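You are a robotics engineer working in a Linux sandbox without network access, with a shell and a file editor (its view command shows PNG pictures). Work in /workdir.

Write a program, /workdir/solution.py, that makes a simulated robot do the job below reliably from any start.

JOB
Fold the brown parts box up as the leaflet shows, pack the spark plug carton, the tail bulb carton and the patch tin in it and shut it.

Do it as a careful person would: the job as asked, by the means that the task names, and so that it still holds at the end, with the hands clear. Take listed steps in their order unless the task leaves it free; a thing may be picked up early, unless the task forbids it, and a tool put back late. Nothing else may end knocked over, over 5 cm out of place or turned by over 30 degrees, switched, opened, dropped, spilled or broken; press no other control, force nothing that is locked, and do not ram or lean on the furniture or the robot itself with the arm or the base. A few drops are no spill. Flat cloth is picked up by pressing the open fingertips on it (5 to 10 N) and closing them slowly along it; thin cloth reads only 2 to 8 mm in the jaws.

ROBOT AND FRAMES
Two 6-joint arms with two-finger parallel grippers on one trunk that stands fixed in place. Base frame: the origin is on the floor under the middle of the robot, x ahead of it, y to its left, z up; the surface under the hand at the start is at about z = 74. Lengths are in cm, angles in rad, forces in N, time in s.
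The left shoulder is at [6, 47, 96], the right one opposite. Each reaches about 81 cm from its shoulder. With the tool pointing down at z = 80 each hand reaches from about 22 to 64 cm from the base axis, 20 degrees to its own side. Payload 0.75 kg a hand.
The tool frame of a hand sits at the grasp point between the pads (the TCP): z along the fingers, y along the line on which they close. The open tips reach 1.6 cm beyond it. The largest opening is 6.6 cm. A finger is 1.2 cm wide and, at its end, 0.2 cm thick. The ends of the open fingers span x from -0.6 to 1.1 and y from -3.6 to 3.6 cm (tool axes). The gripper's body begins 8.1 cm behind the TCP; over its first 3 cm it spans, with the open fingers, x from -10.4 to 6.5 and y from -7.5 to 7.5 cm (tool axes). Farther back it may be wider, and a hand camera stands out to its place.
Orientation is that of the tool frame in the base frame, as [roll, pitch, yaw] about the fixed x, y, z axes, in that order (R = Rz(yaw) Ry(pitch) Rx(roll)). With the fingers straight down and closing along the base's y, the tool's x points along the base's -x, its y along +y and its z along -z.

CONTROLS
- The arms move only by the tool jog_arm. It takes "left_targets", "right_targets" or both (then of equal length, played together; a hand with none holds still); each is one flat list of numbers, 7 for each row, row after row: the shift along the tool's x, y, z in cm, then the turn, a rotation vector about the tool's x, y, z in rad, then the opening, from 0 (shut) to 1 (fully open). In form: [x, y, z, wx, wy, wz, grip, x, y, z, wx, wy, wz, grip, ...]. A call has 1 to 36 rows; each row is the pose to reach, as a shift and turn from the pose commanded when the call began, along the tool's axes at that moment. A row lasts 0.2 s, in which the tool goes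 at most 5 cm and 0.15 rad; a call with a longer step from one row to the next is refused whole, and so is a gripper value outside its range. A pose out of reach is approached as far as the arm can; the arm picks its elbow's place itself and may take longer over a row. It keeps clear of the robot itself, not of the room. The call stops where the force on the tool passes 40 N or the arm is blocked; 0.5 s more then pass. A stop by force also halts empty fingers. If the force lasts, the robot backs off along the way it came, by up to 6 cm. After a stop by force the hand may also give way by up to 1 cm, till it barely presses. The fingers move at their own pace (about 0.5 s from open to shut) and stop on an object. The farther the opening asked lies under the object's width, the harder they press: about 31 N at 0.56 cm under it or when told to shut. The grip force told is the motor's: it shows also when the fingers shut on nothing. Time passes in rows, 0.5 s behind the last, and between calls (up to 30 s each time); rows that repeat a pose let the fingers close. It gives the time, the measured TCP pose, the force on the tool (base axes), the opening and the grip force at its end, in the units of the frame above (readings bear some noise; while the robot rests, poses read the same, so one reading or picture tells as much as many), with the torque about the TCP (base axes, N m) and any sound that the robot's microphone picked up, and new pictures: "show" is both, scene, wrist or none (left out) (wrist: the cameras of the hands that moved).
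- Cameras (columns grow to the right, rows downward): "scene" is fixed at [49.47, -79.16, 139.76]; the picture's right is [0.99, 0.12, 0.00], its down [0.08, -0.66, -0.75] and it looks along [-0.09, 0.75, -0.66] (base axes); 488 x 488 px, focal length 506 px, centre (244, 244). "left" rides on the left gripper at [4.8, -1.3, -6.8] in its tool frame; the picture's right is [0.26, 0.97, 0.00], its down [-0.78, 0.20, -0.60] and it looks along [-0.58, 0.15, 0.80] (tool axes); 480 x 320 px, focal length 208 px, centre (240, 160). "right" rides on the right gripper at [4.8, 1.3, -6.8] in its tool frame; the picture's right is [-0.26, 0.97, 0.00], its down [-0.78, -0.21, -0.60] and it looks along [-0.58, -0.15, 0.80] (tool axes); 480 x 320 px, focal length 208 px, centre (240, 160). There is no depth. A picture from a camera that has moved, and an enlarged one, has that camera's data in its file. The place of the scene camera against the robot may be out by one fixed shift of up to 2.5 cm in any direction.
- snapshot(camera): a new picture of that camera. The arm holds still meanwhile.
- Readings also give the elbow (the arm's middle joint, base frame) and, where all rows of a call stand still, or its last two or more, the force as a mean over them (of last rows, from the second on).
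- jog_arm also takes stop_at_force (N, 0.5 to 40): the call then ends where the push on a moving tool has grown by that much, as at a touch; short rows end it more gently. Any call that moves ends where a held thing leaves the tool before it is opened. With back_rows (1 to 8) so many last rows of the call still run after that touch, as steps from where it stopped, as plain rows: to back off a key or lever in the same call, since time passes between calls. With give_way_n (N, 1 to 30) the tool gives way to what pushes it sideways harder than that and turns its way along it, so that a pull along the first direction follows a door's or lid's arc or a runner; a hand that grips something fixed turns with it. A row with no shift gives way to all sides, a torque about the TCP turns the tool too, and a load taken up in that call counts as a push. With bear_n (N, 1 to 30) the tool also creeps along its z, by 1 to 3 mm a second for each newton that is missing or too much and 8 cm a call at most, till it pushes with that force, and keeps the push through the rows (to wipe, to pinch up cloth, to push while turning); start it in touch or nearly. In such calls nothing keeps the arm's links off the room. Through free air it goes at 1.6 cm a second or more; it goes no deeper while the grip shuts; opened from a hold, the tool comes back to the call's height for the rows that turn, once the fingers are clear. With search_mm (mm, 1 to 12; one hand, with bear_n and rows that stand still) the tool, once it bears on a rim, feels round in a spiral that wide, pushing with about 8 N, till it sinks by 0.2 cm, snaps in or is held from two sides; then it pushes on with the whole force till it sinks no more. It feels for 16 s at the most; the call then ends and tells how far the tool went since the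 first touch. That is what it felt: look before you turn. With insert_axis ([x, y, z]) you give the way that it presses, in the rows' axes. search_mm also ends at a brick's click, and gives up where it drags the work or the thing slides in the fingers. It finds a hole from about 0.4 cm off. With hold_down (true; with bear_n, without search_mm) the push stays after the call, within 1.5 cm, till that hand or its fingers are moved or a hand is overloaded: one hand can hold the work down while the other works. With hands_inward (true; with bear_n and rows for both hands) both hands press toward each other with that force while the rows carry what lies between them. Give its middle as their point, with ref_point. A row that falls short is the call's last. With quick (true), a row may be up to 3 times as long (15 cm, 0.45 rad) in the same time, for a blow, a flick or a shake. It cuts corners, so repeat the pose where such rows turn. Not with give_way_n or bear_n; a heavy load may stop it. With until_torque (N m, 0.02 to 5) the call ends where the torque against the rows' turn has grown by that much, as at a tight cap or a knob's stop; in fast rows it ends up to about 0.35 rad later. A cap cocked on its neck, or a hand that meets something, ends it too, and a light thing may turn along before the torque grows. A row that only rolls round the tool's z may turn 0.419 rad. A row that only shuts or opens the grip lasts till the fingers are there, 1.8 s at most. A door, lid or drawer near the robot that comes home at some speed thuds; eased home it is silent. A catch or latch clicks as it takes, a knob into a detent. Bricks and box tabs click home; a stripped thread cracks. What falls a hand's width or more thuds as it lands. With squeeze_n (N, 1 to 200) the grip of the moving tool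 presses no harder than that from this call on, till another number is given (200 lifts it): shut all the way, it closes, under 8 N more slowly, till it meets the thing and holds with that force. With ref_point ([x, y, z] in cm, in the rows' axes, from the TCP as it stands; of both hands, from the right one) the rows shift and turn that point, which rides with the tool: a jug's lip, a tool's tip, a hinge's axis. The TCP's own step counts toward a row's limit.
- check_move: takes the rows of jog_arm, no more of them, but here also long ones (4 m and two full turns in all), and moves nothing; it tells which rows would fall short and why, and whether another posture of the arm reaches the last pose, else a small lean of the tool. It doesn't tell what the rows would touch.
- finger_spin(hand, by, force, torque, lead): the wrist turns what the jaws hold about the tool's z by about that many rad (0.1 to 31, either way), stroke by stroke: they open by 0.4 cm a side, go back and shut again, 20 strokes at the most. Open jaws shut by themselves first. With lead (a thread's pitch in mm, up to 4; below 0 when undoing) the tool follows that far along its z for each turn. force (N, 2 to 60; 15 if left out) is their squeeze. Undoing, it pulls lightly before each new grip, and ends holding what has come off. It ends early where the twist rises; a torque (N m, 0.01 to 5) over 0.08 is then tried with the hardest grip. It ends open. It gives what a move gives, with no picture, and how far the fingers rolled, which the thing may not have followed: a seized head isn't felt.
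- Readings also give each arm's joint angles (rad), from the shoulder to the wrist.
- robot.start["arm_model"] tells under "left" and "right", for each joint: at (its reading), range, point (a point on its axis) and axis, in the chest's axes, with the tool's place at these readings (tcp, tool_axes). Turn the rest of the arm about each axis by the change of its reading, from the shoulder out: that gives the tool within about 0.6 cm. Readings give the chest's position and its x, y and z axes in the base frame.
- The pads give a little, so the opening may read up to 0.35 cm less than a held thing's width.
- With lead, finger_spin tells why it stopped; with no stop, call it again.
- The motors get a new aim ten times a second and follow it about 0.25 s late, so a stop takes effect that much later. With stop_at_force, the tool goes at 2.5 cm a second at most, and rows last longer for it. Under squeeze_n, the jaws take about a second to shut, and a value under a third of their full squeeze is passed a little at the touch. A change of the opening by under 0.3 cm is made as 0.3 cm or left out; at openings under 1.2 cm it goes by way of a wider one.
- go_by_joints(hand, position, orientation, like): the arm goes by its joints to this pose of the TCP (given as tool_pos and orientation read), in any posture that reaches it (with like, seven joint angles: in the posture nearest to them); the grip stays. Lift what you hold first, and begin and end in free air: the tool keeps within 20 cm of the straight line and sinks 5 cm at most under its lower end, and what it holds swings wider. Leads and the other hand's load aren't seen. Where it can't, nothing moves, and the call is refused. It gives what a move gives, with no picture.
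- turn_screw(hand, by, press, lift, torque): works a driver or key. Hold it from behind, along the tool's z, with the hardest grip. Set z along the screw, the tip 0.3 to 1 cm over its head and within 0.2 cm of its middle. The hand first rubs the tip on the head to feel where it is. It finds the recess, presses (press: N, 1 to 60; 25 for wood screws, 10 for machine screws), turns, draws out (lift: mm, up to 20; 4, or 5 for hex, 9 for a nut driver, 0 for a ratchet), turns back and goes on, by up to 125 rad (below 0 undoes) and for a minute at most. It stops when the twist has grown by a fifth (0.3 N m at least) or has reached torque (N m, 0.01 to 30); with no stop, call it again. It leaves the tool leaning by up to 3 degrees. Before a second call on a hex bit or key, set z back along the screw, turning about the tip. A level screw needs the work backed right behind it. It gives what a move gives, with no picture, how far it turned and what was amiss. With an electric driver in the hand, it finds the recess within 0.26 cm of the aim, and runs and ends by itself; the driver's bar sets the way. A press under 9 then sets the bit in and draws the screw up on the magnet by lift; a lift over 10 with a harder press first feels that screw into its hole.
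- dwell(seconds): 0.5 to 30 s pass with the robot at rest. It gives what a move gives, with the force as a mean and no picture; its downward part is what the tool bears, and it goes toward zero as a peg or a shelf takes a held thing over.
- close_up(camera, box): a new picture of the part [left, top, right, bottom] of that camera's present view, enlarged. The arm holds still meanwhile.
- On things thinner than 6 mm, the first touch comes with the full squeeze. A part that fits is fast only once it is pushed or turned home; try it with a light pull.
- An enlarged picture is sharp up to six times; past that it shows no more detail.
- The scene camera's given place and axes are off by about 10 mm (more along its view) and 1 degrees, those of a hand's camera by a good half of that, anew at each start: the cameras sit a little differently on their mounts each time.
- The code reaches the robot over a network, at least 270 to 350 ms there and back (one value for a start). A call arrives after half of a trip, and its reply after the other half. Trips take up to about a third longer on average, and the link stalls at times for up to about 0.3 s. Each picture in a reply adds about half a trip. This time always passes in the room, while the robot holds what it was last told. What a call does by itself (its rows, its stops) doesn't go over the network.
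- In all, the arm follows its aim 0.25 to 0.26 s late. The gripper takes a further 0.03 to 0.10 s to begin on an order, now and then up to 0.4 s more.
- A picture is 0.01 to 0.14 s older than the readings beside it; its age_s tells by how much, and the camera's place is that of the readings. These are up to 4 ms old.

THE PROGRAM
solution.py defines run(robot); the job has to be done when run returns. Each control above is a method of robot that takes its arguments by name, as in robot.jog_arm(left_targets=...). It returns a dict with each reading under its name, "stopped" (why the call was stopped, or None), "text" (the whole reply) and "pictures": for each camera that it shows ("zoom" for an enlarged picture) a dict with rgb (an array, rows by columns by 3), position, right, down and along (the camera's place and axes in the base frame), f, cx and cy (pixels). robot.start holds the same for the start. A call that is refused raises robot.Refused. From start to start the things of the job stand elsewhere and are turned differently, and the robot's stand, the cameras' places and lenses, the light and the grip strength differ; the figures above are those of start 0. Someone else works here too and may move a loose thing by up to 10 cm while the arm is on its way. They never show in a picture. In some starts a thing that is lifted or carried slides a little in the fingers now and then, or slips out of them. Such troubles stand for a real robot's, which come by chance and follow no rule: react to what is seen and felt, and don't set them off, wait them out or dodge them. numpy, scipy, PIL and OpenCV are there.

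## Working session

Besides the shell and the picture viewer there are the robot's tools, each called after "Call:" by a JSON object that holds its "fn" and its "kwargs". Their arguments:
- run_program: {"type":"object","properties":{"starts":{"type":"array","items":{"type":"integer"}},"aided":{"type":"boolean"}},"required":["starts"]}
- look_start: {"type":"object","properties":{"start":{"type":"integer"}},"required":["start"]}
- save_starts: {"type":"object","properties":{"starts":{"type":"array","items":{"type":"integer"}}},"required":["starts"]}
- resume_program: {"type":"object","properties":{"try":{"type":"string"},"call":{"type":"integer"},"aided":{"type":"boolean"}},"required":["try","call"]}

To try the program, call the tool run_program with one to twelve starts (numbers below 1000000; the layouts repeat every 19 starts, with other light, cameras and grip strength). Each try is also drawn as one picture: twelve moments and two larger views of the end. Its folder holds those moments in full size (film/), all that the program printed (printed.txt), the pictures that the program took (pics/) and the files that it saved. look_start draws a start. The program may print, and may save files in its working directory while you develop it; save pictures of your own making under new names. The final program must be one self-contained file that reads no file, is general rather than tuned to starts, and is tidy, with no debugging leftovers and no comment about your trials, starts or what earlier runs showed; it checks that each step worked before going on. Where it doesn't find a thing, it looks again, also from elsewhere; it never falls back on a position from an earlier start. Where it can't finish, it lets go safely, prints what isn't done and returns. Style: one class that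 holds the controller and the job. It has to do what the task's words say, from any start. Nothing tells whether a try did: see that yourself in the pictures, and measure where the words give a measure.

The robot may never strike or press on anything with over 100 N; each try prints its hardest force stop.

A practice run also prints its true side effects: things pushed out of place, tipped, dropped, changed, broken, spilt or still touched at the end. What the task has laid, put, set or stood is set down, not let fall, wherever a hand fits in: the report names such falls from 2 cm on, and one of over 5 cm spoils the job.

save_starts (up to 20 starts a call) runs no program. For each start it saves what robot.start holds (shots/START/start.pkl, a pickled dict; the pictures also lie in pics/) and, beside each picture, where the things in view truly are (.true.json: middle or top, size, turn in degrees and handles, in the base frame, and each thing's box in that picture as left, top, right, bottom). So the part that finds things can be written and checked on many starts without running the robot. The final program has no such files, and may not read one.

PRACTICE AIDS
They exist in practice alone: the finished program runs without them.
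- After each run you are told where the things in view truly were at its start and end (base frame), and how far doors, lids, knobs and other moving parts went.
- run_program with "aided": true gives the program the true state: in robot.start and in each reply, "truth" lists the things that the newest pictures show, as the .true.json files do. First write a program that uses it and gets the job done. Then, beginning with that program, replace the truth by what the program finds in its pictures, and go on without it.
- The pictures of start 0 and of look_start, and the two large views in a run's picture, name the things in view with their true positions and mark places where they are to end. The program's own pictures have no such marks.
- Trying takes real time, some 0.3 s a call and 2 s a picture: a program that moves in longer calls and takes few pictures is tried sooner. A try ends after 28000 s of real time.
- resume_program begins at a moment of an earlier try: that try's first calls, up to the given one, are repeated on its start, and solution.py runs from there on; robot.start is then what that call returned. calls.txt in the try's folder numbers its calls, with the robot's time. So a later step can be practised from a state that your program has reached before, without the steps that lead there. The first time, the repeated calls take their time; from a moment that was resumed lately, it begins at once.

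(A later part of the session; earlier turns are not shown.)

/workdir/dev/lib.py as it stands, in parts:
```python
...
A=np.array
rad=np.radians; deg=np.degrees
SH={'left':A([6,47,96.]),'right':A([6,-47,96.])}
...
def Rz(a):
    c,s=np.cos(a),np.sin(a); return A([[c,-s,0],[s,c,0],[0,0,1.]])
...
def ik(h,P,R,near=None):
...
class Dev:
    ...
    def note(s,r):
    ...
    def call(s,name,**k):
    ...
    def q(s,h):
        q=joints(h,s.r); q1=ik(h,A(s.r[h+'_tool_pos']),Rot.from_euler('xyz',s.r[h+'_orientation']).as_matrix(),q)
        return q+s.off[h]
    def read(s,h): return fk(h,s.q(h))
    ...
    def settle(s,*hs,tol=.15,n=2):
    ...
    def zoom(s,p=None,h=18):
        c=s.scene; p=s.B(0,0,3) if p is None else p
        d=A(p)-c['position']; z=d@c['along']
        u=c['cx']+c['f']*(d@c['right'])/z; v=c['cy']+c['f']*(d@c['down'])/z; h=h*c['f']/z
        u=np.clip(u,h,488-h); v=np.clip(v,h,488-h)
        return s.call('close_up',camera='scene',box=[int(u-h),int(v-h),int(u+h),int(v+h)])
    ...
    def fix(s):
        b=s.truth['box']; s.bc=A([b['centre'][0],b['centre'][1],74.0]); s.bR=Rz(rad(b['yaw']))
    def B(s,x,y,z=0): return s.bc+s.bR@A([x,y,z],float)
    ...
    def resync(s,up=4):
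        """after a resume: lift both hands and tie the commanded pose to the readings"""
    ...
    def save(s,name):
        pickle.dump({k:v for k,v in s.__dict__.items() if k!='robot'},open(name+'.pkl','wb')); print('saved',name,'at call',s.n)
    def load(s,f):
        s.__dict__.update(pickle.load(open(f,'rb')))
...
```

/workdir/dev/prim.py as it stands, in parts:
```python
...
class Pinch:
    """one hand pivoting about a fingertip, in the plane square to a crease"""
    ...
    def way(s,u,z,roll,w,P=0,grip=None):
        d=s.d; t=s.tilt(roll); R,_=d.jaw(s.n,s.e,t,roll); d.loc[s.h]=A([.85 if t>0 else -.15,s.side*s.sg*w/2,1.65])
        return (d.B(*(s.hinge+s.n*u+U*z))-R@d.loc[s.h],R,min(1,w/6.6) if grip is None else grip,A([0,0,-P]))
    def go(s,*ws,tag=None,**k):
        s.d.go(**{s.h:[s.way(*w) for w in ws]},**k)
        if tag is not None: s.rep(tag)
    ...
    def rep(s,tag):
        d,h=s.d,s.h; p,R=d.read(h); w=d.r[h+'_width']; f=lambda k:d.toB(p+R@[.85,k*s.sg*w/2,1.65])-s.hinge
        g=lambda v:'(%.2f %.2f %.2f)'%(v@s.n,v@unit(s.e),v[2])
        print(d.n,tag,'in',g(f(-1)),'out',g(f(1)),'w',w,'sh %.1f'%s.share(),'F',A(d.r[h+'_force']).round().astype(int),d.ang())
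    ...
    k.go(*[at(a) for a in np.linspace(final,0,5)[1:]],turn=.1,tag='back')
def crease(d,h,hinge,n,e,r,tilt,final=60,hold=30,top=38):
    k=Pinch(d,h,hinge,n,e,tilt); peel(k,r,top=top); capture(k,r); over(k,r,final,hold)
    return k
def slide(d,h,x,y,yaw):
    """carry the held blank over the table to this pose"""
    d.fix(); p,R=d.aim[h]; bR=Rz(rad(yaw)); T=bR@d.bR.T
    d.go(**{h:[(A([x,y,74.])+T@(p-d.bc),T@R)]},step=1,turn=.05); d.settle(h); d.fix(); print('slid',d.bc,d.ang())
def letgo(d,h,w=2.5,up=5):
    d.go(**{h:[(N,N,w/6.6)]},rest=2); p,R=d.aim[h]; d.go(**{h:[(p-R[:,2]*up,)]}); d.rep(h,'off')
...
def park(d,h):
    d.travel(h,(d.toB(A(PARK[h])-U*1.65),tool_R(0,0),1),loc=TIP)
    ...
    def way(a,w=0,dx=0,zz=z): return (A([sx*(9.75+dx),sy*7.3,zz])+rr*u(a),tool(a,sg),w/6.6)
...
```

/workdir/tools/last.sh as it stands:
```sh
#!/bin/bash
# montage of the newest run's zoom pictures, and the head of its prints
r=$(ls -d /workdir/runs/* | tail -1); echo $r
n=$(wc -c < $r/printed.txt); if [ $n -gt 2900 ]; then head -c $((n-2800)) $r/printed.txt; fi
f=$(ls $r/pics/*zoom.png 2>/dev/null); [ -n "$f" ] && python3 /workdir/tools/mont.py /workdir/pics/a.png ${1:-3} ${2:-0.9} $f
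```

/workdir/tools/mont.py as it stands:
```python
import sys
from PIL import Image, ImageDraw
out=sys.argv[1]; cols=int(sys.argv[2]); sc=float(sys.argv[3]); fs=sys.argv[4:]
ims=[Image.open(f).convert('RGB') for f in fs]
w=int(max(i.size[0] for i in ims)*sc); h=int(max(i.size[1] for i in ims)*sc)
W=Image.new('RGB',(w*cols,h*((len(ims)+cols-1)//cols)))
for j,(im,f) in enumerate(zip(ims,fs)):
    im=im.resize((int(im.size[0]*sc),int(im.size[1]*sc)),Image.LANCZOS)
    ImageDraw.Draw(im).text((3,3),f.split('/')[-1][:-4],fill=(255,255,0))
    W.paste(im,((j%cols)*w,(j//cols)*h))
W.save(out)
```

```bash
cd /workdir; sed -i "s/t=' '.join(f\"{k}={s.seen\[n\]\['now'\]:.0f}\"/t=' '.join(f\"{k}={s.seen[n]['now']:.{s.digits}f}\"/; s/    hide=()/    hide=(); digits=0/" dev/lib.py; grep -n "digits" dev/lib.py; cat > dev/e18.py <<'E'
def run(robot):
    d=Dev(robot); d.load('/workdir/runs/055_start11/pinched.pkl'); d.fix(); d.hide=('Rbe','Lbe','Rs','Ls'); d.digits=1
    k=Pinch(d,'left',(-.2,-7.65,0),(0,-1,0),(-1,0,0),8); k.side=0
    for ro in(-5,5,-5,5,0):
        k.go((-.33,.9,ro,1,0,0),rest=2,tag='roll')
    k.go((-.33,.9,0,1,0,0),rest=5,squeeze_n=10,tag='soft')
    d.call('dwell',seconds=3); k.rep('wait')
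    k.go((-.33,.9,0,1,10,0),rest=3,tag='down')
    k.go((-.33,.9,0,1,0,0),rest=5,squeeze_n=5,tag='soft')
    k.go((-.33,.9,0,1,10,0),rest=3,tag='down'); print([x for x in d.r])
    d.go(left=[(N,N,.5)],rest=3); k.rep('open'); d.zoom()
E
cat dev/lib.py dev/prim.py dev/e18.py > solution.py
```

```text
160:    hide=(); digits=0
162:        b=s.seen.get('box'); t=' '.join(f"{k}={s.seen[n]['now']:.{s.digits}f}" for k,n in zip(SHORT,PARTS) if k not in s.hide and n in s.seen and abs(s.seen[n]['now'])>0.5)
```

Call:
{"fn": "resume_program", "kwargs": {"try": "055_start11", "call": 156, "aided": true}}

```text
start 11: the program ran to its end; ended at 516 s after 12 calls; force stops 0; side effects: kit box is still touched; picture: runs/057_start11/film.png
truly, at the start (base frame, cm): brown parts box middle [44.5, 6.3, 74.1], turned 180.0 degrees; spark plug carton middle [37.9, 43.3, 75.2], turned -113.0 degrees; brown parts box inside top [44.5, 6.1, 74.3], turned 180.0 degrees; tail bulb carton middle [64.9, 19.1, 75.3], turned 61.0 degrees; patch tin middle [54.6, -40.4, 75.0], turned -101.0 degrees; brown parts box right lid wing middle [33.2, -13.9, 74.1], turned to 0.0 degrees (shut 90.0, open 0.0); brown parts box right back ear middle [32.2, -3.8, 74.1], turned to 0.0 degrees (shut 90.0, open 0.0); brown parts box lid middle [44.3, -13.6, 74.1], turned to 0.0 degrees (shut 90.0, open 0.0); brown parts box right front ear middle [32.3, 16.6, 74.1], turned to -0.0 degrees (shut 90.0, open 0.0); brown parts box back wall middle [44.4, -3.9, 74.1], turned to -0.0 degrees (shut 90.0, open 0.0); brown parts box inner wall middle [44.6, 22.3, 74.1], turned to -0.0 degrees (shut 90.0, open 0.0); brown parts box lid flap middle [44.3, -22.9, 74.1], turned to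 0.0 degrees (shut 90.0, open 0.0); brown parts box wall top middle [44.6, 19.4, 74.1], turned to -0.0 degrees (shut 90.0, open 0.0); brown parts box front wall middle [44.5, 16.5, 74.1], turned to -0.0 degrees (shut 90.0, open 0.0); brown parts box right side middle [32.3, 6.4, 74.1], turned to 0.0 degrees (shut 90.0, open 0.0); brown parts box left lid wing middle [55.5, -14.0, 74.1], turned to 0.0 degrees (shut 90.0, open 0.0)
truly, at the end (base frame, cm): brown parts box middle [36.2, -0.2, 74.1], turned -179.0 degrees; spark plug carton middle [37.9, 43.3, 75.2], turned -113.0 degrees; brown parts box inside top [36.3, -0.3, 74.3], turned -179.0 degrees; tail bulb carton middle [64.9, 19.1, 75.3], turned 61.0 degrees; patch tin middle [54.6, -40.4, 75.0], turned -101.0 degrees; brown parts box front wall middle [36.1, 7.5, 76.7], turned to 89.5 degrees (shut 90.0, open 0.0); brown parts box inner wall middle [36.1, 6.8, 76.8], turned to 98.0 degrees (shut 90.0, open 0.0); brown parts box wall top middle [36.1, 7.2, 79.3], turned to 81.1 degrees (shut 90.0, open 0.0); brown parts box left front ear middle [42.9, 7.3, 76.7], turned to 89.6 degrees (shut 90.0, open 0.0); brown parts box right front ear middle [29.3, 7.0, 76.8], turned to 89.6 degrees (shut 90.0, open 0.0); brown parts box left side middle [45.9, 0.0, 76.7], turned to 89.1 degrees (shut 90.0, open 0.0); brown parts box right side middle [26.5, -0.4, 76.7], turned to 88.8 degrees (shut 90.0, open 0.0); brown parts box left back ear middle [43.2, -7.5, 76.7], turned to 87.1 degrees (shut 90.0, open 0.0); brown parts box right back ear middle [29.5, -7.7, 76.8], turned to 87.5 degrees (shut 90.0, open 0.0); brown parts box back wall middle [36.4, -10.4, 74.2], turned to 0.0 degrees (shut 90.0, open 0.0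); brown parts box lid middle [36.6, -20.1, 74.2], turned to -0.0 degrees (shut 90.0, open 0.0)
truly, parts that move: brown parts box right lid wing turns from 90 (shut) to 0 (open) degrees: 0 at the start, 0 to 0.1 on the way, 0.1 at the end; brown parts box right back ear turns from 90 (shut) to 0 (open) degrees: 0 at the start, 0 to 87.8 on the way, 87.5 at the end; brown parts box lid turns from 90 (shut) to 0 (open) degrees: 0 at the start, -0.2 to 0 on the way, -0 at the end; brown parts box right front ear turns from 90 (shut) to 0 (open) degrees: -0 at the start, -0 to 90 on the way, 89.6 at the end; brown parts box back wall turns from 90 (shut) to 0 (open) degrees: -0 at the start, -1.5 to 0.2 on the way, 0 at the end; brown parts box inner wall turns from 90 (shut) to 0 (open) degrees: -0 at the start, -0 to 108.4 on the way, 98 at the end; brown parts box lid flap turns from 90 (shut) to 0 (open) degrees: 0 at the start, 0 to 0.1 on the way, 0.1 at the end; brown parts box wall top turns from 90 (shut) to 0 (open) degrees: -0 at the start, -0 to 98.2 on the way, 81.1 at the end
157 roll in (-0.93 0.20 1.26) out (0.05 0.21 1.17) w 0.99 sh 1.2 F [1 0 1] Rfe=89.6 Lfe=89.6 fw=89.8 top=69.8 in=108.4 bw=-1.2 box(0.0,0.1,0.4) y-179 t2
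NOTE heard: click, click
158 roll in (-0.74 0.32 1.01) out (0.11 0.31 1.08) w 0.85 sh -1.8 F [-2  5  6] Rfe=90.0 Lfe=90.0 fw=90.5 top=80.1 in=100.3 box(-0.2,0.1,0.1) y-178 t0
159 roll in (-0.66 0.33 1.07) out (0.15 0.32 0.99) w 0.82 sh 1.7 F [ 2 -2  0] Rfe=89.6 Lfe=89.6 fw=89.6 top=80.1 in=100.4 bw=-1.5 box(-0.2,0.1,0.9) y-179 t5
160 roll in (-0.76 0.27 0.91) out (0.09 0.26 0.98) w 0.85 sh -2.8 F [-2  4  5] Rfe=90.0 Lfe=90.0 fw=90.5 top=81.1 in=99.4 box(-0.2,0.1,0.1) y-178 t0
161 roll in (-0.69 0.31 0.96) out (0.13 0.31 0.96) w 0.82 sh 1.7 F [ 3 -5  0] Rfe=89.6 Lfe=89.6 fw=89.6 top=81.0 in=99.5 bw=-1.1 box(-0.2,0.1,0.3) y-179 t1
162 soft in (-0.60 0.20 0.95) out (0.28 0.20 0.95) w 0.88 sh 1.3 F [ 3 -2  0] Rfe=89.6 Lfe=89.6 fw=89.6 top=80.9 in=99.5 box(-0.0,-0.1,0.2) y-179 t0
163 wait in (-0.57 0.18 1.00) out (0.31 0.17 1.00) w 0.88 sh 1.2 F [ 2 -2 -2] Rfe=89.6 Lfe=89.6 fw=89.6 top=80.9 in=99.5 box(-0.0,-0.1,0.2) y-179 t0
164 down in (-0.55 0.12 0.90) out (0.33 0.12 0.90) w 0.88 sh 0.3 F [ 0  0 15] Rfe=89.6 Lfe=89.6 fw=89.6 top=80.9 in=99.5 box(-0.0,-0.1,0.2) y-179 t0
165 soft in (-0.73 0.16 0.96) out (0.15 0.16 0.95) w 0.88 sh 1.5 F [ 0 -2 -2] Rfe=89.6 Lfe=89.6 fw=89.6 top=80.9 in=99.5 box(0.0,0.0,0.2) y-179 t0
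166 down in (-0.64 -0.02 0.65) out (0.28 -0.02 0.65) w 0.92 sh 0.2 F [ 2 -4  9] Rfe=89.6 Lfe=89.6 fw=89.6 top=81.1 in=99.3 box(0.1,-0.1,0.2) y-179 t0
['stopped', 'text', 'clock', 'left_tool_pos', 'left_orientation', 'left_force', 'left_mean force', 'left_ft_torque', 'left_width', 'left_finger_force', 'left_joint angles', 'left_elbow', 'right_tool_pos', 'right_orientation', 'right_force', 'right_mean force', 'right_ft_torque', 'right_width', 'right_finger_force', 'right_joint angles', 'right_elbow', "left joints allow a turn about the tool's z of", 'chest position', 'chest axes', 'truth', 'pictures']
167 open in (-1.29 -0.15 0.24) out (1.97 -0.16 0.30) w 3.26 sh 0.1 F [ 0  2 15] Rfe=89.6 Lfe=89.6 fw=89.5 top=81.1 in=98.0 box(0.1,0.1,0.1) y-179 t0
```

```bash
cd /workdir; cat > tools/post.py <<'E'
exec(open('/workdir/dev/lib.py').read()); exec(open('/workdir/dev/prim.py').read())
class F(Dev):
    def __init__(s,x,y,yaw): s.bc=A([x,y,74.]); s.bR=Rz(rad(yaw)); s.loc={}
def show(d,h,hinge,n,e,tilts,poses):
    for t in tilts:
        k=Pinch(d,h,hinge,n,e,t); o=[]
        for side,*w in poses:
            k.side=side; p,R,*_=k.way(*w); q=ik(h,p,R,A([0,0,1,0,.5,0.])); W=np.linalg.norm(p-R[:,2]*HAND-SH[h])
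            o.append('-----' if q is None else '%2.0f|%4.1f %4.1f %4.1f'%(W,*q[3:]))
        print(h[0],n,'tilt',t,'  '.join(o))
if __name__=='__main__':
    d=F(42.5,0,180); P=[(0,2,.2,0,6),(-1,-1.3,.3,38,5),(1,4,.1,-10,5),(0,-2,2.1,45,0),(-1,-4.9,.3,38,4)]
    for sx in(1,-1): show(d,'right',(9.2*sx,21.5,0),(sx,0,0),(0,-1,0),(-10,0,10,20),P)
    for e in(1,-1): show(d,'right',(0,27.05,0),(0,1,0),(e,0,0),(0,10,20),P)
E
python3 tools/post.py
```

```text
r (1, 0, 0) tilt -10 39|-0.2  0.8 -0.6  49| 0.2  1.5 -1.1  37|-0.4  0.7 -0.3  53| 0.2  1.7 -1.1  53| 0.2  1.6 -1.1
r (1, 0, 0) tilt 0 36| 0.0  0.6 -0.8  47| 0.3  1.4 -1.2  34|-0.3  0.5 -0.5  51| 0.4  1.6 -1.2  51| 0.3  1.5 -1.2
r (1, 0, 0) tilt 10 34| 0.3  0.5 -1.1  46| 0.5  1.3 -1.2  32|-0.0  0.3 -0.8  50| 0.5  1.5 -1.2  49| 0.5  1.4 -1.2
r (1, 0, 0) tilt 20 32| 0.8  0.4 -1.7  44| 0.6  1.2 -1.4  29| 1.1  0.2 -1.9  48| 0.6  1.4 -1.3  47| 0.6  1.3 -1.3
r (-1, 0, 0) tilt -10 56|-0.2  1.3 -1.0  44|-1.1  0.6  0.1  59|-0.1  1.5 -1.1  41|-1.4  0.7  0.5  41|-1.2  0.6  0.3
r (-1, 0, 0) tilt 0 54| 0.0  1.1 -1.1  42|-1.3  0.4  0.2  57| 0.1  1.4 -1.1  38|-1.7  0.5  0.7  39|-1.4  0.4  0.5
r (-1, 0, 0) tilt 10 53| 0.2  1.0 -1.2  40|-1.7  0.2  0.6  56| 0.2  1.3 -1.2  37|-2.2  0.4  1.2  37|-2.0  0.3  0.9
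r (-1, 0, 0) tilt 20 51| 0.4  0.9 -1.4  39|-0.1 -0.2 -1.1  54| 0.4  1.2 -1.4  35| 0.2 -0.4 -1.4  35| 0.1 -0.2 -1.2
r (0, 1, 0) tilt 0 41| 0.0  0.7 -2.7  49|-0.5  1.4 -2.2  39| 0.3  0.6 -3.0  52|-0.5  1.6 -2.2  52|-0.5  1.5 -2.2
r (0, 1, 0) tilt 10 43| 0.1  0.9 -2.8  51|-0.4  1.5 -2.3  42| 0.3  0.9 -3.0  54|-0.4  1.7 -2.2  54|-0.3  1.6 -2.2
r (0, 1, 0) tilt 20 47| 0.1  1.2 -2.8  54|-0.3  1.7 -2.3  46| 0.3  1.1 -3.0  57|-0.3  1.9 -2.3  56|-0.2  1.8 -2.3
r (0, 1, 0) tilt 0 41| 0.0  0.7  0.5  49|-0.5  1.4  1.0  39| 0.3  0.6  0.2  52|-0.5  1.6  1.0  52|-0.5  1.5  1.0
r (0, 1, 0) tilt 10 38|-0.2  0.5  0.6  47|-0.6  1.2  1.1  37| 0.2  0.4  0.2  50|-0.6  1.4  1.0  50|-0.6  1.3  1.0
r (0, 1, 0) tilt 20 35|-0.6  0.3  1.1  44|-0.8  1.1  1.2  33|-0.0  0.1  0.5  48|-0.8  1.3  1.2  47|-0.7  1.2  1.2
```

```bash
cd /workdir; cat >> dev/prim.py <<'E'
def straddle(k,top=158,r=3.0,ui=-4.9,P=8):
    d,h=k.d,k.h; k.side=-1
    def two(a,rr=r,P=P,z=0):
        v=A([rr*np.cos(rad(a))+.15*np.sin(rad(a))-ui,rr*np.sin(rad(a))-.15*np.cos(rad(a))-.15]); return (ui,.3+z,deg(np.arctan2(v[1],v[0])),np.hypot(*v),P)
    k.go((ui,5,15,6.6),(ui,1.2,15,6.6)); d.settle(h); k.go((ui,.3,15,6.6),(ui,.3,15,6.6,P),step=.5,tag='toe',squeeze_n=20)
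    k.go(*[two(a) for a in(80,100,120)],turn=.07,tag='120')
    k.go(*[two(a) for a in np.linspace(130,top,4)],turn=.07,rest=3,tag='top')
    k.go(two(140),two(120),two(100),two(80),(ui,.3,15,6.6,2),(ui,.3,15,6.6,0),(ui,6,15,6.6,0),turn=.1,tag='off')
E
cat > dev/e19.py <<'E'
def run(robot):
    d=Dev(robot); d.load('/workdir/runs/055_start11/pinched.pkl'); d.note(robot.start); d.hide=('Rbe','Lbe','Rs','Ls','Rfe','Lfe','fw','top','in')
    d.resync(0); d.n=162; d.grip['left']=0; d.fix()
    slide(d,'left',42,0,180); letgo(d,'left',3,7); park(d,'left'); d.fix()
    for sx,tilt in((1,2),(-1,lambda r:np.interp(r,[-10,0,45],[10,5,-5]))):
        k=crease(d,'right',(9.2*sx,21.5,0),(sx,0,0),(0,-1,0),4.27,tilt,final=45,hold=0); letgo(d,'right',3,4); d.fix()
        straddle(k); d.fix(); d.zoom(d.B(0,15,3))
    d.save('wings')
    k=crease(d,'right',(0,27.05,0),(0,1,0),(-1,0,0),4.4,3,final=15,hold=0); d.fix(); d.zoom(d.B(0,15,3)); d.save('flap')
E
cat dev/lib.py dev/prim.py dev/e19.py > solution.py
```

```text
(no output)
```

Call:
{"fn": "resume_program", "kwargs": {"try": "057_start11", "call": 161, "aided": true}}

```text
start 11: the program crashed; ended at 550 s after 24 calls; force stops 0; side effects: none; picture: runs/058_start11/film.png
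truly, at the start (base frame, cm): brown parts box middle [44.5, 6.3, 74.1], turned 180.0 degrees; spark plug carton middle [37.9, 43.3, 75.2], turned -113.0 degrees; brown parts box inside top [44.5, 6.1, 74.3], turned 180.0 degrees; tail bulb carton middle [64.9, 19.1, 75.3], turned 61.0 degrees; patch tin middle [54.6, -40.4, 75.0], turned -101.0 degrees; brown parts box right lid wing middle [33.2, -13.9, 74.1], turned to 0.0 degrees (shut 90.0, open 0.0); brown parts box right back ear middle [32.2, -3.8, 74.1], turned to 0.0 degrees (shut 90.0, open 0.0); brown parts box lid middle [44.3, -13.6, 74.1], turned to 0.0 degrees (shut 90.0, open 0.0); brown parts box right front ear middle [32.3, 16.6, 74.1], turned to -0.0 degrees (shut 90.0, open 0.0); brown parts box back wall middle [44.4, -3.9, 74.1], turned to -0.0 degrees (shut 90.0, open 0.0); brown parts box inner wall middle [44.6, 22.3, 74.1], turned to -0.0 degrees (shut 90.0, open 0.0); brown parts box lid flap middle [44.3, -22.9, 74.1], turned to 0.0 degrees (shut 90.0, open 0.0); brown parts box wall top middle [44.6, 19.4, 74.1], turned to -0.0 degrees (shut 90.0, open 0.0); brown parts box front wall middle [44.5, 16.5, 74.1], turned to -0.0 degrees (shut 90.0, open 0.0); brown parts box right side middle [32.3, 6.4, 74.1], turned to 0.0 degrees (shut 90.0, open 0.0); brown parts box left lid wing middle [55.5, -14.0, 74.1], turned to 0.0 degrees (shut 90.0, open 0.0)
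truly, at the end (base frame, cm): brown parts box middle [42.1, 0.1, 74.2], turned 180.0 degrees; spark plug carton middle [37.9, 43.3, 75.2], turned -113.0 degrees; brown parts box inside top [42.1, -0.1, 74.3], turned 180.0 degrees; tail bulb carton middle [64.9, 19.1, 75.3], turned 61.0 degrees; patch tin middle [54.6, -40.4, 75.0], turned -101.0 degrees; brown parts box right lid wing middle [30.8, -20.1, 74.2], turned to -0.0 degrees (shut 90.0, open 0.0); brown parts box lid middle [42.0, -19.8, 74.2], turned to -0.0 degrees (shut 90.0, open 0.0); brown parts box lid flap middle [41.9, -29.1, 74.2], turned to 0.1 degrees (shut 90.0, open 0.0); brown parts box back wall middle [42.0, -10.1, 74.2], turned to 0.0 degrees (shut 90.0, open 0.0); brown parts box right side middle [32.4, 0.1, 76.7], turned to 88.8 degrees (shut 90.0, open 0.0); brown parts box left lid wing middle [53.1, -20.2, 74.2], turned to 0.4 degrees (shut 90.0, open 0.0); brown parts box left back ear middle [48.9, -7.4, 76.7], turned to 87.1 degrees (shut 90.0, open 0.0); brown parts box left side middle [51.8, 0.0, 76.7], turned to 89.1 degrees (shut 90.0, open 0.0); brown parts box inner wall middle [42.1, 7.1, 76.8], turned to 98.1 degrees (shut 90.0, open 0.0); brown parts box wall top middle [42.1, 7.4, 79.3], turned to 81.0 degrees (shut 90.0, open 0.0); brown parts box front wall middle [42.1, 7.8, 76.7], turned to 89.5 degrees (shut 90.0, open 0.0)
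truly, parts that move: brown parts box right lid wing turns from 90 (shut) to 0 (open) degrees: 0 at the start, 0 to 12.9 on the way, -0 at the end; brown parts box right back ear turns from 90 (shut) to 0 (open) degrees: 0 at the start, 0 to 0 on the way, 0 at the end; brown parts box lid turns from 90 (shut) to 0 (open) degrees: 0 at the start, -0.4 to 0 on the way, -0 at the end; brown parts box right front ear turns from 90 (shut) to 0 (open) degrees: -0 at the start, -0 to -0 on the way, -0 at the end; brown parts box back wall turns from 90 (shut) to 0 (open) degrees: -0 at the start, -1.5 to 0.2 on the way, 0 at the end; brown parts box inner wall turns from 90 (shut) to 0 (open) degrees: -0 at the start, -0 to 108.4 on the way, 98.1 at the end; brown parts box lid flap turns from 90 (shut) to 0 (open) degrees: 0 at the start, 0 to 0.1 on the way, 0.1 at the end; brown parts box wall top turns from 90 (shut) to 0 (open) degrees: -0 at the start, -0 to 81.1 on the way, 81 at the end
slid [41.9 -0.1 74. ]  box(0.0,0.0,0.2) y179 t0
166 off l [ 0.3  -8.13  7.8 ] err [-0.36 -0.61 -0.14] F [-1  1 -1]  box(0.0,0.0,0.2) y179 t0
172 pressed in (-1.27 -0.36 0.09) out (4.67 -0.33 -0.19) w 5.95 sh 0.9 F [ 3  2 14]  box(0.0,0.0,0.2) y179 t0
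173 seat in (-1.26 -0.34 0.10) out (4.72 -0.33 -0.15) w 5.98 sh -0.1 F [ 0  0 14]  box(0.0,0.0,0.2) y179 t0
174 shut in (-1.15 -0.36 0.09) out (4.25 -0.36 -0.14) w 5.41 sh 0.1 F [ 2  1 13]  box(0.1,0.0,0.2) y179 t0
175 peel in (-1.06 -0.39 0.11) out (4.28 -0.40 0.15) w 5.34 sh -0.1 F [-1 -2 16] Rw=4 box(0.1,0.0,0.2) y179 t0
176 peel in (-1.12 -0.35 0.16) out (4.13 -0.36 0.87) w 5.3 sh -0.3 F [-1 -2 16] Rw=13 box(0.1,0.0,0.2) y179 t0
177 peel in (-1.01 -0.43 0.11) out (3.28 -0.42 1.46) w 4.49 sh -0.1 F [-1 -2 14]  box(0.2,0.0,0.2) y179 t0
178 peel in (-1.01 -0.45 0.17) out (2.78 -0.38 2.16) w 4.28 sh 0.3 F [-7 -6 23]  box(0.2,0.0,0.2) y179 t0
179 peel in (-1.15 -0.45 0.15) out (2.22 -0.37 2.74) w 4.25 sh 0.4 F [-8 -8 24]  box(0.1,0.0,0.2) y179 t0
180 open in (-1.24 -0.14 0.19) out (5.36 -0.13 0.22) w 6.6 sh 0.6 F [2 3 0]  box(-0.1,-0.2,0.2) y179 t0
181 again in (-0.51 -0.15 0.78) out (4.21 -0.14 -0.03) w 4.79 sh 0.5 F [ 1  0 -1]  box(-0.0,0.1,0.2) y179 t0
182 wedge in (1.10 -0.10 0.65) out (3.55 -0.10 0.23) w 2.48 sh 0.5 F [ 0  0 -2]  box(-0.1,-0.0,0.2) y180 t0
183 lift in (2.14 0.02 1.02) out (2.14 0.02 1.02) w 0.0 sh 0.2 F [-1 -1 -2]  box(-0.1,-0.0,0.2) y180 t0
184 lift in (1.87 -0.18 1.97) out (1.87 -0.18 1.97) w 0.0 sh 0.2 F [ 0  0 -2]  box(-0.1,-0.0,0.2) y180 t0
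185 captured in (0.46 -0.18 2.95) out (0.46 -0.18 2.95) w 0.0 sh 0.2 F [-1 -1  1]  box(-0.1,-0.0,0.2) y180 t0
Traceback (most recent call last):
  File "solution.py", line 321, in run
    k=crease(d,'right',(9.2*sx,21.5,0),(sx,0,0),(0,-1,0),4.27,tilt,final=45,hold=0); letgo(d,'right',3,4); d.fix()
  File "solution.py", line 275, in crease
    k=Pinch(d,h,hinge,n,e,tilt); peel(k,r,top=top); capture(k,r); over(k,r,final,hold)
                                                    ~~~~~~~^^^^^
  File "solution.py", line 268, in capture
    if k.d.r[k.h+'_width']<.15: raise RuntimeError('missed')
                                ^^^^^^^^^^^^^^^^^^^^^^^^^^^^
RuntimeError: missed
```

```bash
cd /workdir; tools/last.sh 3 0.9
```

```text
/workdir/runs/058_start11
```

```bash
cd /workdir; grep -h -E "pressed|seat|shut|peel" runs/043_start11/printed.txt | cut -c1-130; grep -E "^17[2-8] " runs/058_start11/joints.txt | cut -c1-220
```

```text
3 pressed in (-1.14 -0.15 0.31) out (5.46 -0.13 0.02) w 6.6 sh 0.6 F [ 4 -4 16]  box(0.0,0.0,0.1) y180 t0
4 shut in (-0.93 -0.16 0.31) out (5.16 -0.18 0.02) w 6.09 sh 0.0 F [ 4 -3 18]  box(0.2,0.0,0.1) y180 t0
5 peel in (-0.76 -0.17 0.34) out (5.12 -0.20 0.39) w 5.88 sh -0.1 F [-2  1 18] Rs=4 box(0.2,0.0,0.1) y180 t0
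6 peel in (-0.75 -0.11 0.33) out (4.93 -0.14 1.53) w 5.81 sh -0.1 F [-2  3 21] Rs=17 box(0.2,0.0,0.1) y180 t0
7 peel in (-0.97 -0.03 0.55) out (3.49 0.04 3.96) w 5.61 sh 0.3 F [-5  7 24] Rs=14 box(0.2,0.0,0.1) y180 t0
27 pressed in (-1.04 -0.12 0.48) out (5.48 -0.04 0.21) w 6.53 sh 1.0 F [-4  3 24] Rs=80 Ls=1 Rfe=-1 Rbe=-1 box(0.0,0.0,0.2) y179 t
28 seat in (-1.08 -0.18 0.36) out (5.48 -0.15 0.17) w 6.56 sh 0.0 F [ 3  0 20] Rs=80 Ls=1 Rfe=-1 Rbe=-1 box(0.0,0.0,0.1) y179 t0
29 seat in (-1.08 -0.11 0.43) out (5.47 -0.09 0.20) w 6.56 sh 0.9 F [-3  3 19] Rs=80 Ls=1 Rfe=-1 Rbe=-1 box(0.1,0.0,0.1) y179 t0
30 seat in (-1.04 -0.14 0.43) out (5.56 -0.17 0.24) w 6.6 sh 0.0 F [ 3  0 21] Rs=80 Ls=1 Rfe=-1 Rbe=-1 box(0.1,0.0,0.1) y179 t0
31 seat in (-1.05 -0.20 0.42) out (5.54 -0.20 0.19) w 6.6 sh 0.9 F [-4  2 20] Rs=80 Ls=1 Rfe=-1 Rbe=-1 box(0.0,-0.1,0.1) y179 t0
32 shut in (-0.73 -0.14 0.46) out (5.39 -0.13 0.27) w 6.12 sh 0.6 F [ 0  1 18] Rs=80 Ls=1 Rfe=-1 Rbe=-1 box(-0.2,-0.1,0.1) y179 t0
33 peel in (-0.70 -0.14 0.42) out (5.39 -0.15 0.45) w 6.09 sh -0.2 F [ 2  1 20] Rs=80 Ls=3 Rfe=-1 Rbe=-1 box(-0.2,-0.1,0.1) y179 t
34 peel in (-0.77 -0.21 0.40) out (5.09 -0.22 1.58) w 5.98 sh -0.2 F [ 4 -2 19] Rs=80 Ls=17 Rfe=-1 Rbe=-1 box(-0.2,-0.1,0.1) y179 
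35 peel in (-0.72 -0.29 0.38) out (3.56 -0.22 3.69) w 5.41 sh 0.2 F [-2  3 27] Rs=80 Ls=18 Rfe=-1 Rbe=-1 box(-0.2,-0.1,0.1) y179 t
172 r q [ 0.85  0.43  2.14 -0.06  0.48 -0.64] D [-1.  4.  8.  1.  4.  0.] E [-5.  3.  6. -2. -3.  1.] dir [-1.   1.   1.  -0.5  0.4  1. ] t [ 0.19 -0.05  0.16  0.47 -0.49 -0.35] e [-0.01 -0.33 -0.2 ] F [ 3.  2. 14.]
173 r q [ 0.84  0.43  2.14 -0.04  0.48 -0.66] D [-2.  6. -2.  4.  9. -0.] E [-4.  1.  9. -3. -7. -0.] dir [-1.  1. -1.  1.  1. -1.] t [ 0.19 -0.05  0.16  0.47 -0.49 -0.35] e [-0.05 -0.33 -0.18] F [ 0.  0. 14.]
174 r q [ 0.84  0.43  2.14 -0.05  0.48 -0.66] D [ 4.  1.  9. 10.  3.  1.] E [ -9.   4.   2. -10.  -3.  -1.] dir [0.1 0.3 0.3 0.9 0.3 0.2] t [ 0.19 -0.05  0.16  0.47 -0.49 -0.35] e [ 0.22 -0.35 -0.18] F [ 2.  1. 13.]
175 r q [ 0.82  0.44  2.1   0.01  0.55 -0.73] D [-5.  7. -1.  5.  3.  2.] E [-1.  1.  8. -2.  4. -2.] dir [-1.  1. -1.  1.  1. -1.] t [ 0.19 -0.05  0.16  0.47 -0.49 -0.35] e [-0.27 -0.38 -0.18] F [-1. -2. 16.]
176 r q [ 0.76  0.47  2.03  0.15  0.69 -0.89] D [ 0.  8. -3.  6.  9.  4.] E [ -6.  -1.  10.  -4. -11.  -7.] dir [-1.  1. -1.  1.  1. -1.] t [ 0.19 -0.05  0.16  0.47 -0.49 -0.35] e [ 0.07 -0.35 -0.16] F [-1. -2. 16.]
177 r q [ 0.69  0.55  1.9   0.25  0.89 -1.  ] D [ 4.  4. -4.  5.  3.  1.] E [-10.   2.   9.  -6. -17.  -6.] dir [-1.  1. -1.  1.  1. -1.] t [ 0.19 -0.05  0.16  0.47 -0.49 -0.35] e [ 0.27 -0.43 -0.31] F [-1. -2. 14.]
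178 r q [ 0.64  0.64  1.76  0.31  1.1  -1.05] D [ -1.   8. -11.   4. -15. -17.] E [ -5.  -4.  13.  -7. -11.  10.] dir [-1.  1. -1.  1.  1. -1.] t [ 0.19 -0.05  0.16  0.47 -0.49 -0.35] e [-0.   -0.41 -0.17] F [-7. -6. 23.
```

```bash
cd /workdir; sed -i 's/def crease(d,h,hinge,n,e,r,tilt,final=60,hold=30,top=38):/def crease(d,h,hinge,n,e,r,tilt,final=60,hold=30,top=38,**kw):/; s/peel(k,r,top=top); capture/peel(k,r,top=top,**kw); capture/' dev/prim.py
sed -i 's/final=45,hold=0)/final=45,hold=0,S=12,P=20,top=32)/; s/final=15,hold=0)/final=15,hold=0,S=12,P=20,top=32)/' dev/e19.py; cat dev/lib.py dev/prim.py dev/e19.py > solution.py
```

```text
(no output)
```

Call:
{"fn": "resume_program", "kwargs": {"try": "057_start11", "call": 161, "aided": true}}

```text
start 11: the program crashed; ended at 606 s after 51 calls; force stops 1, the hardest at 47 N; side effects: none; picture: runs/059_start11/film.png
truly, at the start (base frame, cm): brown parts box middle [44.5, 6.3, 74.1], turned 180.0 degrees; spark plug carton middle [37.9, 43.3, 75.2], turned -113.0 degrees; brown parts box inside top [44.5, 6.1, 74.3], turned 180.0 degrees; tail bulb carton middle [64.9, 19.1, 75.3], turned 61.0 degrees; patch tin middle [54.6, -40.4, 75.0], turned -101.0 degrees; brown parts box right lid wing middle [33.2, -13.9, 74.1], turned to 0.0 degrees (shut 90.0, open 0.0); brown parts box right back ear middle [32.2, -3.8, 74.1], turned to 0.0 degrees (shut 90.0, open 0.0); brown parts box lid middle [44.3, -13.6, 74.1], turned to 0.0 degrees (shut 90.0, open 0.0); brown parts box right front ear middle [32.3, 16.6, 74.1], turned to -0.0 degrees (shut 90.0, open 0.0); brown parts box back wall middle [44.4, -3.9, 74.1], turned to -0.0 degrees (shut 90.0, open 0.0); brown parts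 box inner wall middle [44.6, 22.3, 74.1], turned to -0.0 degrees (shut 90.0, open 0.0); brown parts box lid flap middle [44.3, -22.9, 74.1], turned to 0.0 degrees (shut 90.0, open 0.0); brown parts box wall top middle [44.6, 19.4, 74.1], turned to -0.0 degrees (shut 90.0, open 0.0); brown parts box front wall middle [44.5, 16.5, 74.1], turned to -0.0 degrees (shut 90.0, open 0.0); brown parts box right side middle [32.3, 6.4, 74.1], turned to 0.0 degrees (shut 90.0, open 0.0); brown parts box left lid wing middle [55.5, -14.0, 74.1], turned to 0.0 degrees (shut 90.0, open 0.0)
truly, at the end (base frame, cm): brown parts box middle [43.3, 0.3, 74.2], turned -180.0 degrees; spark plug carton middle [37.9, 43.3, 75.2], turned -113.0 degrees; tail bulb carton middle [64.9, 19.1, 75.3], turned 61.0 degrees; patch tin middle [54.6, -40.4, 75.0], turned -101.0 degrees; brown parts box left lid wing middle [54.5, -19.8, 74.4], turned to 8.2 degrees (shut 90.0, open 0.0); brown parts box lid middle [43.4, -19.6, 74.1], turned to 0.0 degrees (shut 90.0, open 0.0); brown parts box left back ear middle [50.1, -7.1, 76.7], turned to 87.1 degrees (shut 90.0, open 0.0); brown parts box lid flap middle [43.4, -28.8, 74.2], turned to 0.1 degrees (shut 90.0, open 0.0); brown parts box back wall middle [43.3, -9.9, 74.2], turned to -0.0 degrees (shut 90.0, open 0.0); brown parts box left side middle [52.9, 0.4, 76.7], turned to 89.0 degrees (shut 90.0, open 0.0); brown parts box right lid wing middle [33.5, -20.0, 76.0], turned to 69.7 degrees (shut 90.0, open 0.0); brown parts box right back ear middle [36.5, -7.1, 76.8], turned to 87.5 degrees (shut 90.0, open 0.0); brown parts box left front ear middle [50.0, 7.7, 76.7], turned to 89.6 degrees (shut 90.0, open 0.0); brown parts box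 right side middle [33.6, 0.3, 76.7], turned to 88.8 degrees (shut 90.0, open 0.0); brown parts box inner wall middle [43.2, 7.3, 76.8], turned to 98.1 degrees (shut 90.0, open 0.0); brown parts box wall top middle [43.2, 7.7, 79.3], turned to 81.0 degrees (shut 90.0, open 0.0)
truly, parts that move: brown parts box right lid wing turns from 90 (shut) to 0 (open) degrees: 0 at the start, 0 to 133.6 on the way, 69.7 at the end; brown parts box right back ear turns from 90 (shut) to 0 (open) degrees: 0 at the start, 0 to 87.5 on the way, 87.5 at the end; brown parts box lid turns from 90 (shut) to 0 (open) degrees: 0 at the start, -0.1 to 0 on the way, 0 at the end; brown parts box right front ear turns from 90 (shut) to 0 (open) degrees: -0 at the start, -0 to -0 on the way, -0 at the end; brown parts box back wall turns from 90 (shut) to 0 (open) degrees: -0 at the start, -1.1 to -0 on the way, -0 at the end; brown parts box inner wall turns from 90 (shut) to 0 (open) degrees: -0 at the start, -0 to 99.5 on the way, 98.1 at the end; brown parts box lid flap turns from 90 (shut) to 0 (open) degrees: 0 at the start, 0 to 0.1 on the way, 0.1 at the end; brown parts box wall top turns from 90 (shut) to 0 (open) degrees: -0 at the start, -0 to 81 on the way, 81 at the end
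) y-178 t0
199 pressed in (-1.35 0.06 0.08) out (4.62 0.07 -0.23) w 5.98 sh 1.1 F [-2 -1 20] Rw=70 box(0.0,0.0,0.2) y-178 t0
200 seat in (-1.30 -0.01 0.01) out (4.67 0.01 -0.24) w 5.98 sh 0.6 F [ 5  3 18] Rw=70 box(0.0,0.0,0.2) y-178 t0
201 shut in (-1.09 -0.01 -0.04) out (4.31 -0.00 -0.31) w 5.41 sh 0.7 F [-5 -3 22] Rw=70 box(-0.1,0.0,0.2) y-178 t0
202 peel in (-1.04 0.05 -0.02) out (4.26 0.05 -0.00) w 5.3 sh -0.1 F [ 6  2 18] Rw=70 Lw=4 box(-0.1,0.0,0.2) y-178 t0
203 peel in (-0.97 0.08 0.06) out (4.25 0.07 0.78) w 5.27 sh -0.2 F [ 7  5 16] Rw=70 Lw=13 box(-0.1,0.0,0.2) y-178 t0
204 peel in (-1.07 0.01 0.14) out (3.94 -0.03 1.53) w 5.2 sh -0.0 F [ 6  5 16] Rw=70 Lw=23 box(-0.1,0.0,0.2) y-178 t0
205 peel in (-1.31 -0.27 0.18) out (2.58 -0.25 1.82) w 4.22 sh 0.2 F [ 6  6 14] Rw=70 Lw=6 box(0.2,0.3,0.2) y-179 t0
206 peel in (-1.32 -0.36 0.22) out (2.24 -0.35 2.40) w 4.18 sh 0.3 F [ 5  6 16] Rw=70 Lw=6 box(0.2,0.3,0.2) y-179 t0
207 open in (-1.11 -0.14 0.10) out (5.49 -0.10 0.10) w 6.6 sh 0.7 F [-4 -4  3] Rw=70 Lw=6 box(0.4,-0.0,0.2) y-178 t0
208 again in (-0.45 0.17 0.71) out (4.24 0.18 -0.13) w 4.76 sh 0.7 F [3 1 4] Rw=70 Lw=6 box(0.0,0.0,0.2) y-178 t0
WARN right [ 0.41  1.13  0.71  0.23  1.41 -1.23]
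209 wedge in (0.85 0.35 0.71) out (3.83 0.37 0.18) w 3.03 sh -0.0 F [ 1 -1  1] Rw=70 Lw=6 box(0.1,-0.1,0.2) y-179 t0
210 lift in (1.92 0.16 1.24) out (2.73 0.16 1.12) w 0.82 sh 0.4 F [ 4  1 -1] Rw=70 Lw=8 box(0.3,-0.0,0.2) y-180 t0
211 lift in (2.06 0.14 2.23) out (2.09 0.14 2.22) w 0.03 sh -0.0 F [ 5  3 -1] Rw=70 Lw=8 box(0.3,-0.0,0.2) y-180 t0
212 captured in (0.61 0.15 3.05) out (0.64 0.15 3.05) w 0.03 sh 0.1 F [ 5  3 -2] Rw=70 Lw=8 box(0.3,-0.0,0.2) y-180 t0
Traceback (most recent call last):
  File "solution.py", line 321, in run
    k=crease(d,'right',(9.2*sx,21.5,0),(sx,0,0),(0,-1,0),4.27,tilt,final=45,hold=0,S=12,P=20,top=32); letgo(d,'right',3,4); d.fix()
  File "solution.py", line 275, in crease
    k=Pinch(d,h,hinge,n,e,tilt); peel(k,r,top=top,**kw); capture(k,r); over(k,r,final,hold)
                                                         ~~~~~~~^^^^^
  File "solution.py", line 268, in capture
    if k.d.r[k.h+'_width']<.15: raise RuntimeError('missed')
                                ^^^^^^^^^^^^^^^^^^^^^^^^^^^^
RuntimeError: missed
```

```bash
cd /workdir; tools/last.sh 3 0.9
```

```text
/workdir/runs/059_start11
slid [41.9 -0.2 74. ]  box(0.0,0.0,0.2) y180 t0
167 off l [ 0.08 -8.33  7.75] err [-0.45 -0.7  -0.19] F [0 1 0]  box(0.0,-0.1,0.2) y-180 t0
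172 pressed in (-1.22 -0.06 0.13) out (4.75 -0.06 -0.15) w 5.98 sh 0.3 F [ 3  3 19]  box(0.0,0.0,0.2) y-180 t0
173 shut in (-1.01 -0.06 0.13) out (4.36 -0.10 -0.14) w 5.37 sh 0.2 F [ 5  3 18]  box(0.1,-0.0,0.2) y-180 t0
174 peel in (-0.98 -0.17 0.08) out (4.32 -0.21 0.13) w 5.3 sh -0.1 F [ 0  0 19] Rw=4 box(0.1,-0.0,0.2) y-180 t0
175 peel in (-0.94 -0.18 0.08) out (4.28 -0.21 0.81) w 5.27 sh -0.2 F [ 1 -1 20] Rw=14 box(0.1,-0.0,0.2) y-180 t0
176 peel in (-0.99 -0.14 0.15) out (4.01 -0.19 1.57) w 5.2 sh -0.1 F [-2 -4 20] Rw=24 box(0.1,-0.0,0.2) y-180 t0
177 peel in (-0.97 -0.21 0.12) out (3.67 -0.27 2.15) w 5.07 sh 0.1 F [-4 -6 24] Rw=33 box(0.1,-0.0,0.2) y-180 t0
178 peel in (-0.91 -0.19 0.14) out (3.28 -0.26 2.68) w 4.9 sh 0.3 F [-7 -8 26] Rw=42 box(0.1,-0.0,0.2) y-180 t0
STOPPED stopped in row 2 (right hand): the force on the tool passed its limit at 47 N (the readings are from after the stop); the commanded pose is now the measured one
179 open in (-1.03 -0.09 0.20) out (4.45 0.00 3.68) w 6.49 sh 0.1 F [-1  0  9] Rw=18 box(-0.0,-0.1,0.2) y180 t0
180 again in (-0.23 -0.16 0.79) out (4.89 -0.26 -0.08) w 5.2 sh 0.8 F [-1 -1  1] Rw=18 box(-0.1,0.1,0.2) y-180 t0
181 wedge in (0.89 -0.03 0.55) out (3.60 -0.04 0.06) w 2.75 sh 0.8 F [2 1 1] Rw=18 box(-0.1,-0.0,0.2) y-180 t0
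182 lift in (1.18 0.01 0.92) out (3.27 -0.02 0.62) w 2.11 sh -0.4 F [-2 -1 -1] Rw=25 box(-0.3,0.1,0.2) y180 t0
183 lift in (1.28 -0.02 1.89) out (2.43 -0.03 1.81) w 1.16 sh -1.4 F [-2 -1  3] Rw=45 box(-0.5,0.1,0.2) y180 t0
184 captured in (0.21 -0.09 2.68) out (0.92 -0.10 2.67) w 0.71 sh -1.1 F [-3 -2  4] Rw=63 box(-1.0,0.1,0.2) y180 t0
185 over in (-2.57 -0.25 1.99) out (-2.43 -0.25 2.13) w 0.2 sh -0.4 F [-1 -1  6] Rw=134 box(-0.8,0.1,0.2) y179 t0
186 back in (-0.39 0.04 2.92) out (-0.19 0.04 2.92) w 0.2 sh 0.9 F [1 1 5] Rw=89 box(-0.7,0.1,0.2) y179 t0
188 off r [ 9.16 21.77  6.43] err [-0.04  0.13 -0.49] F [ 0  0 -2] Rw=70 box(-0.7,0.1,0.2) y179 t0
192 toe in (-4.75 -0.10 0.16) out (1.61 -0.11 1.89) w 6.6 sh 0.1 F [1 0 6] Rw=70 box(-0.3,-0.2,0.2) y180 t0
193 120 in (-4.65 0.16 0
```

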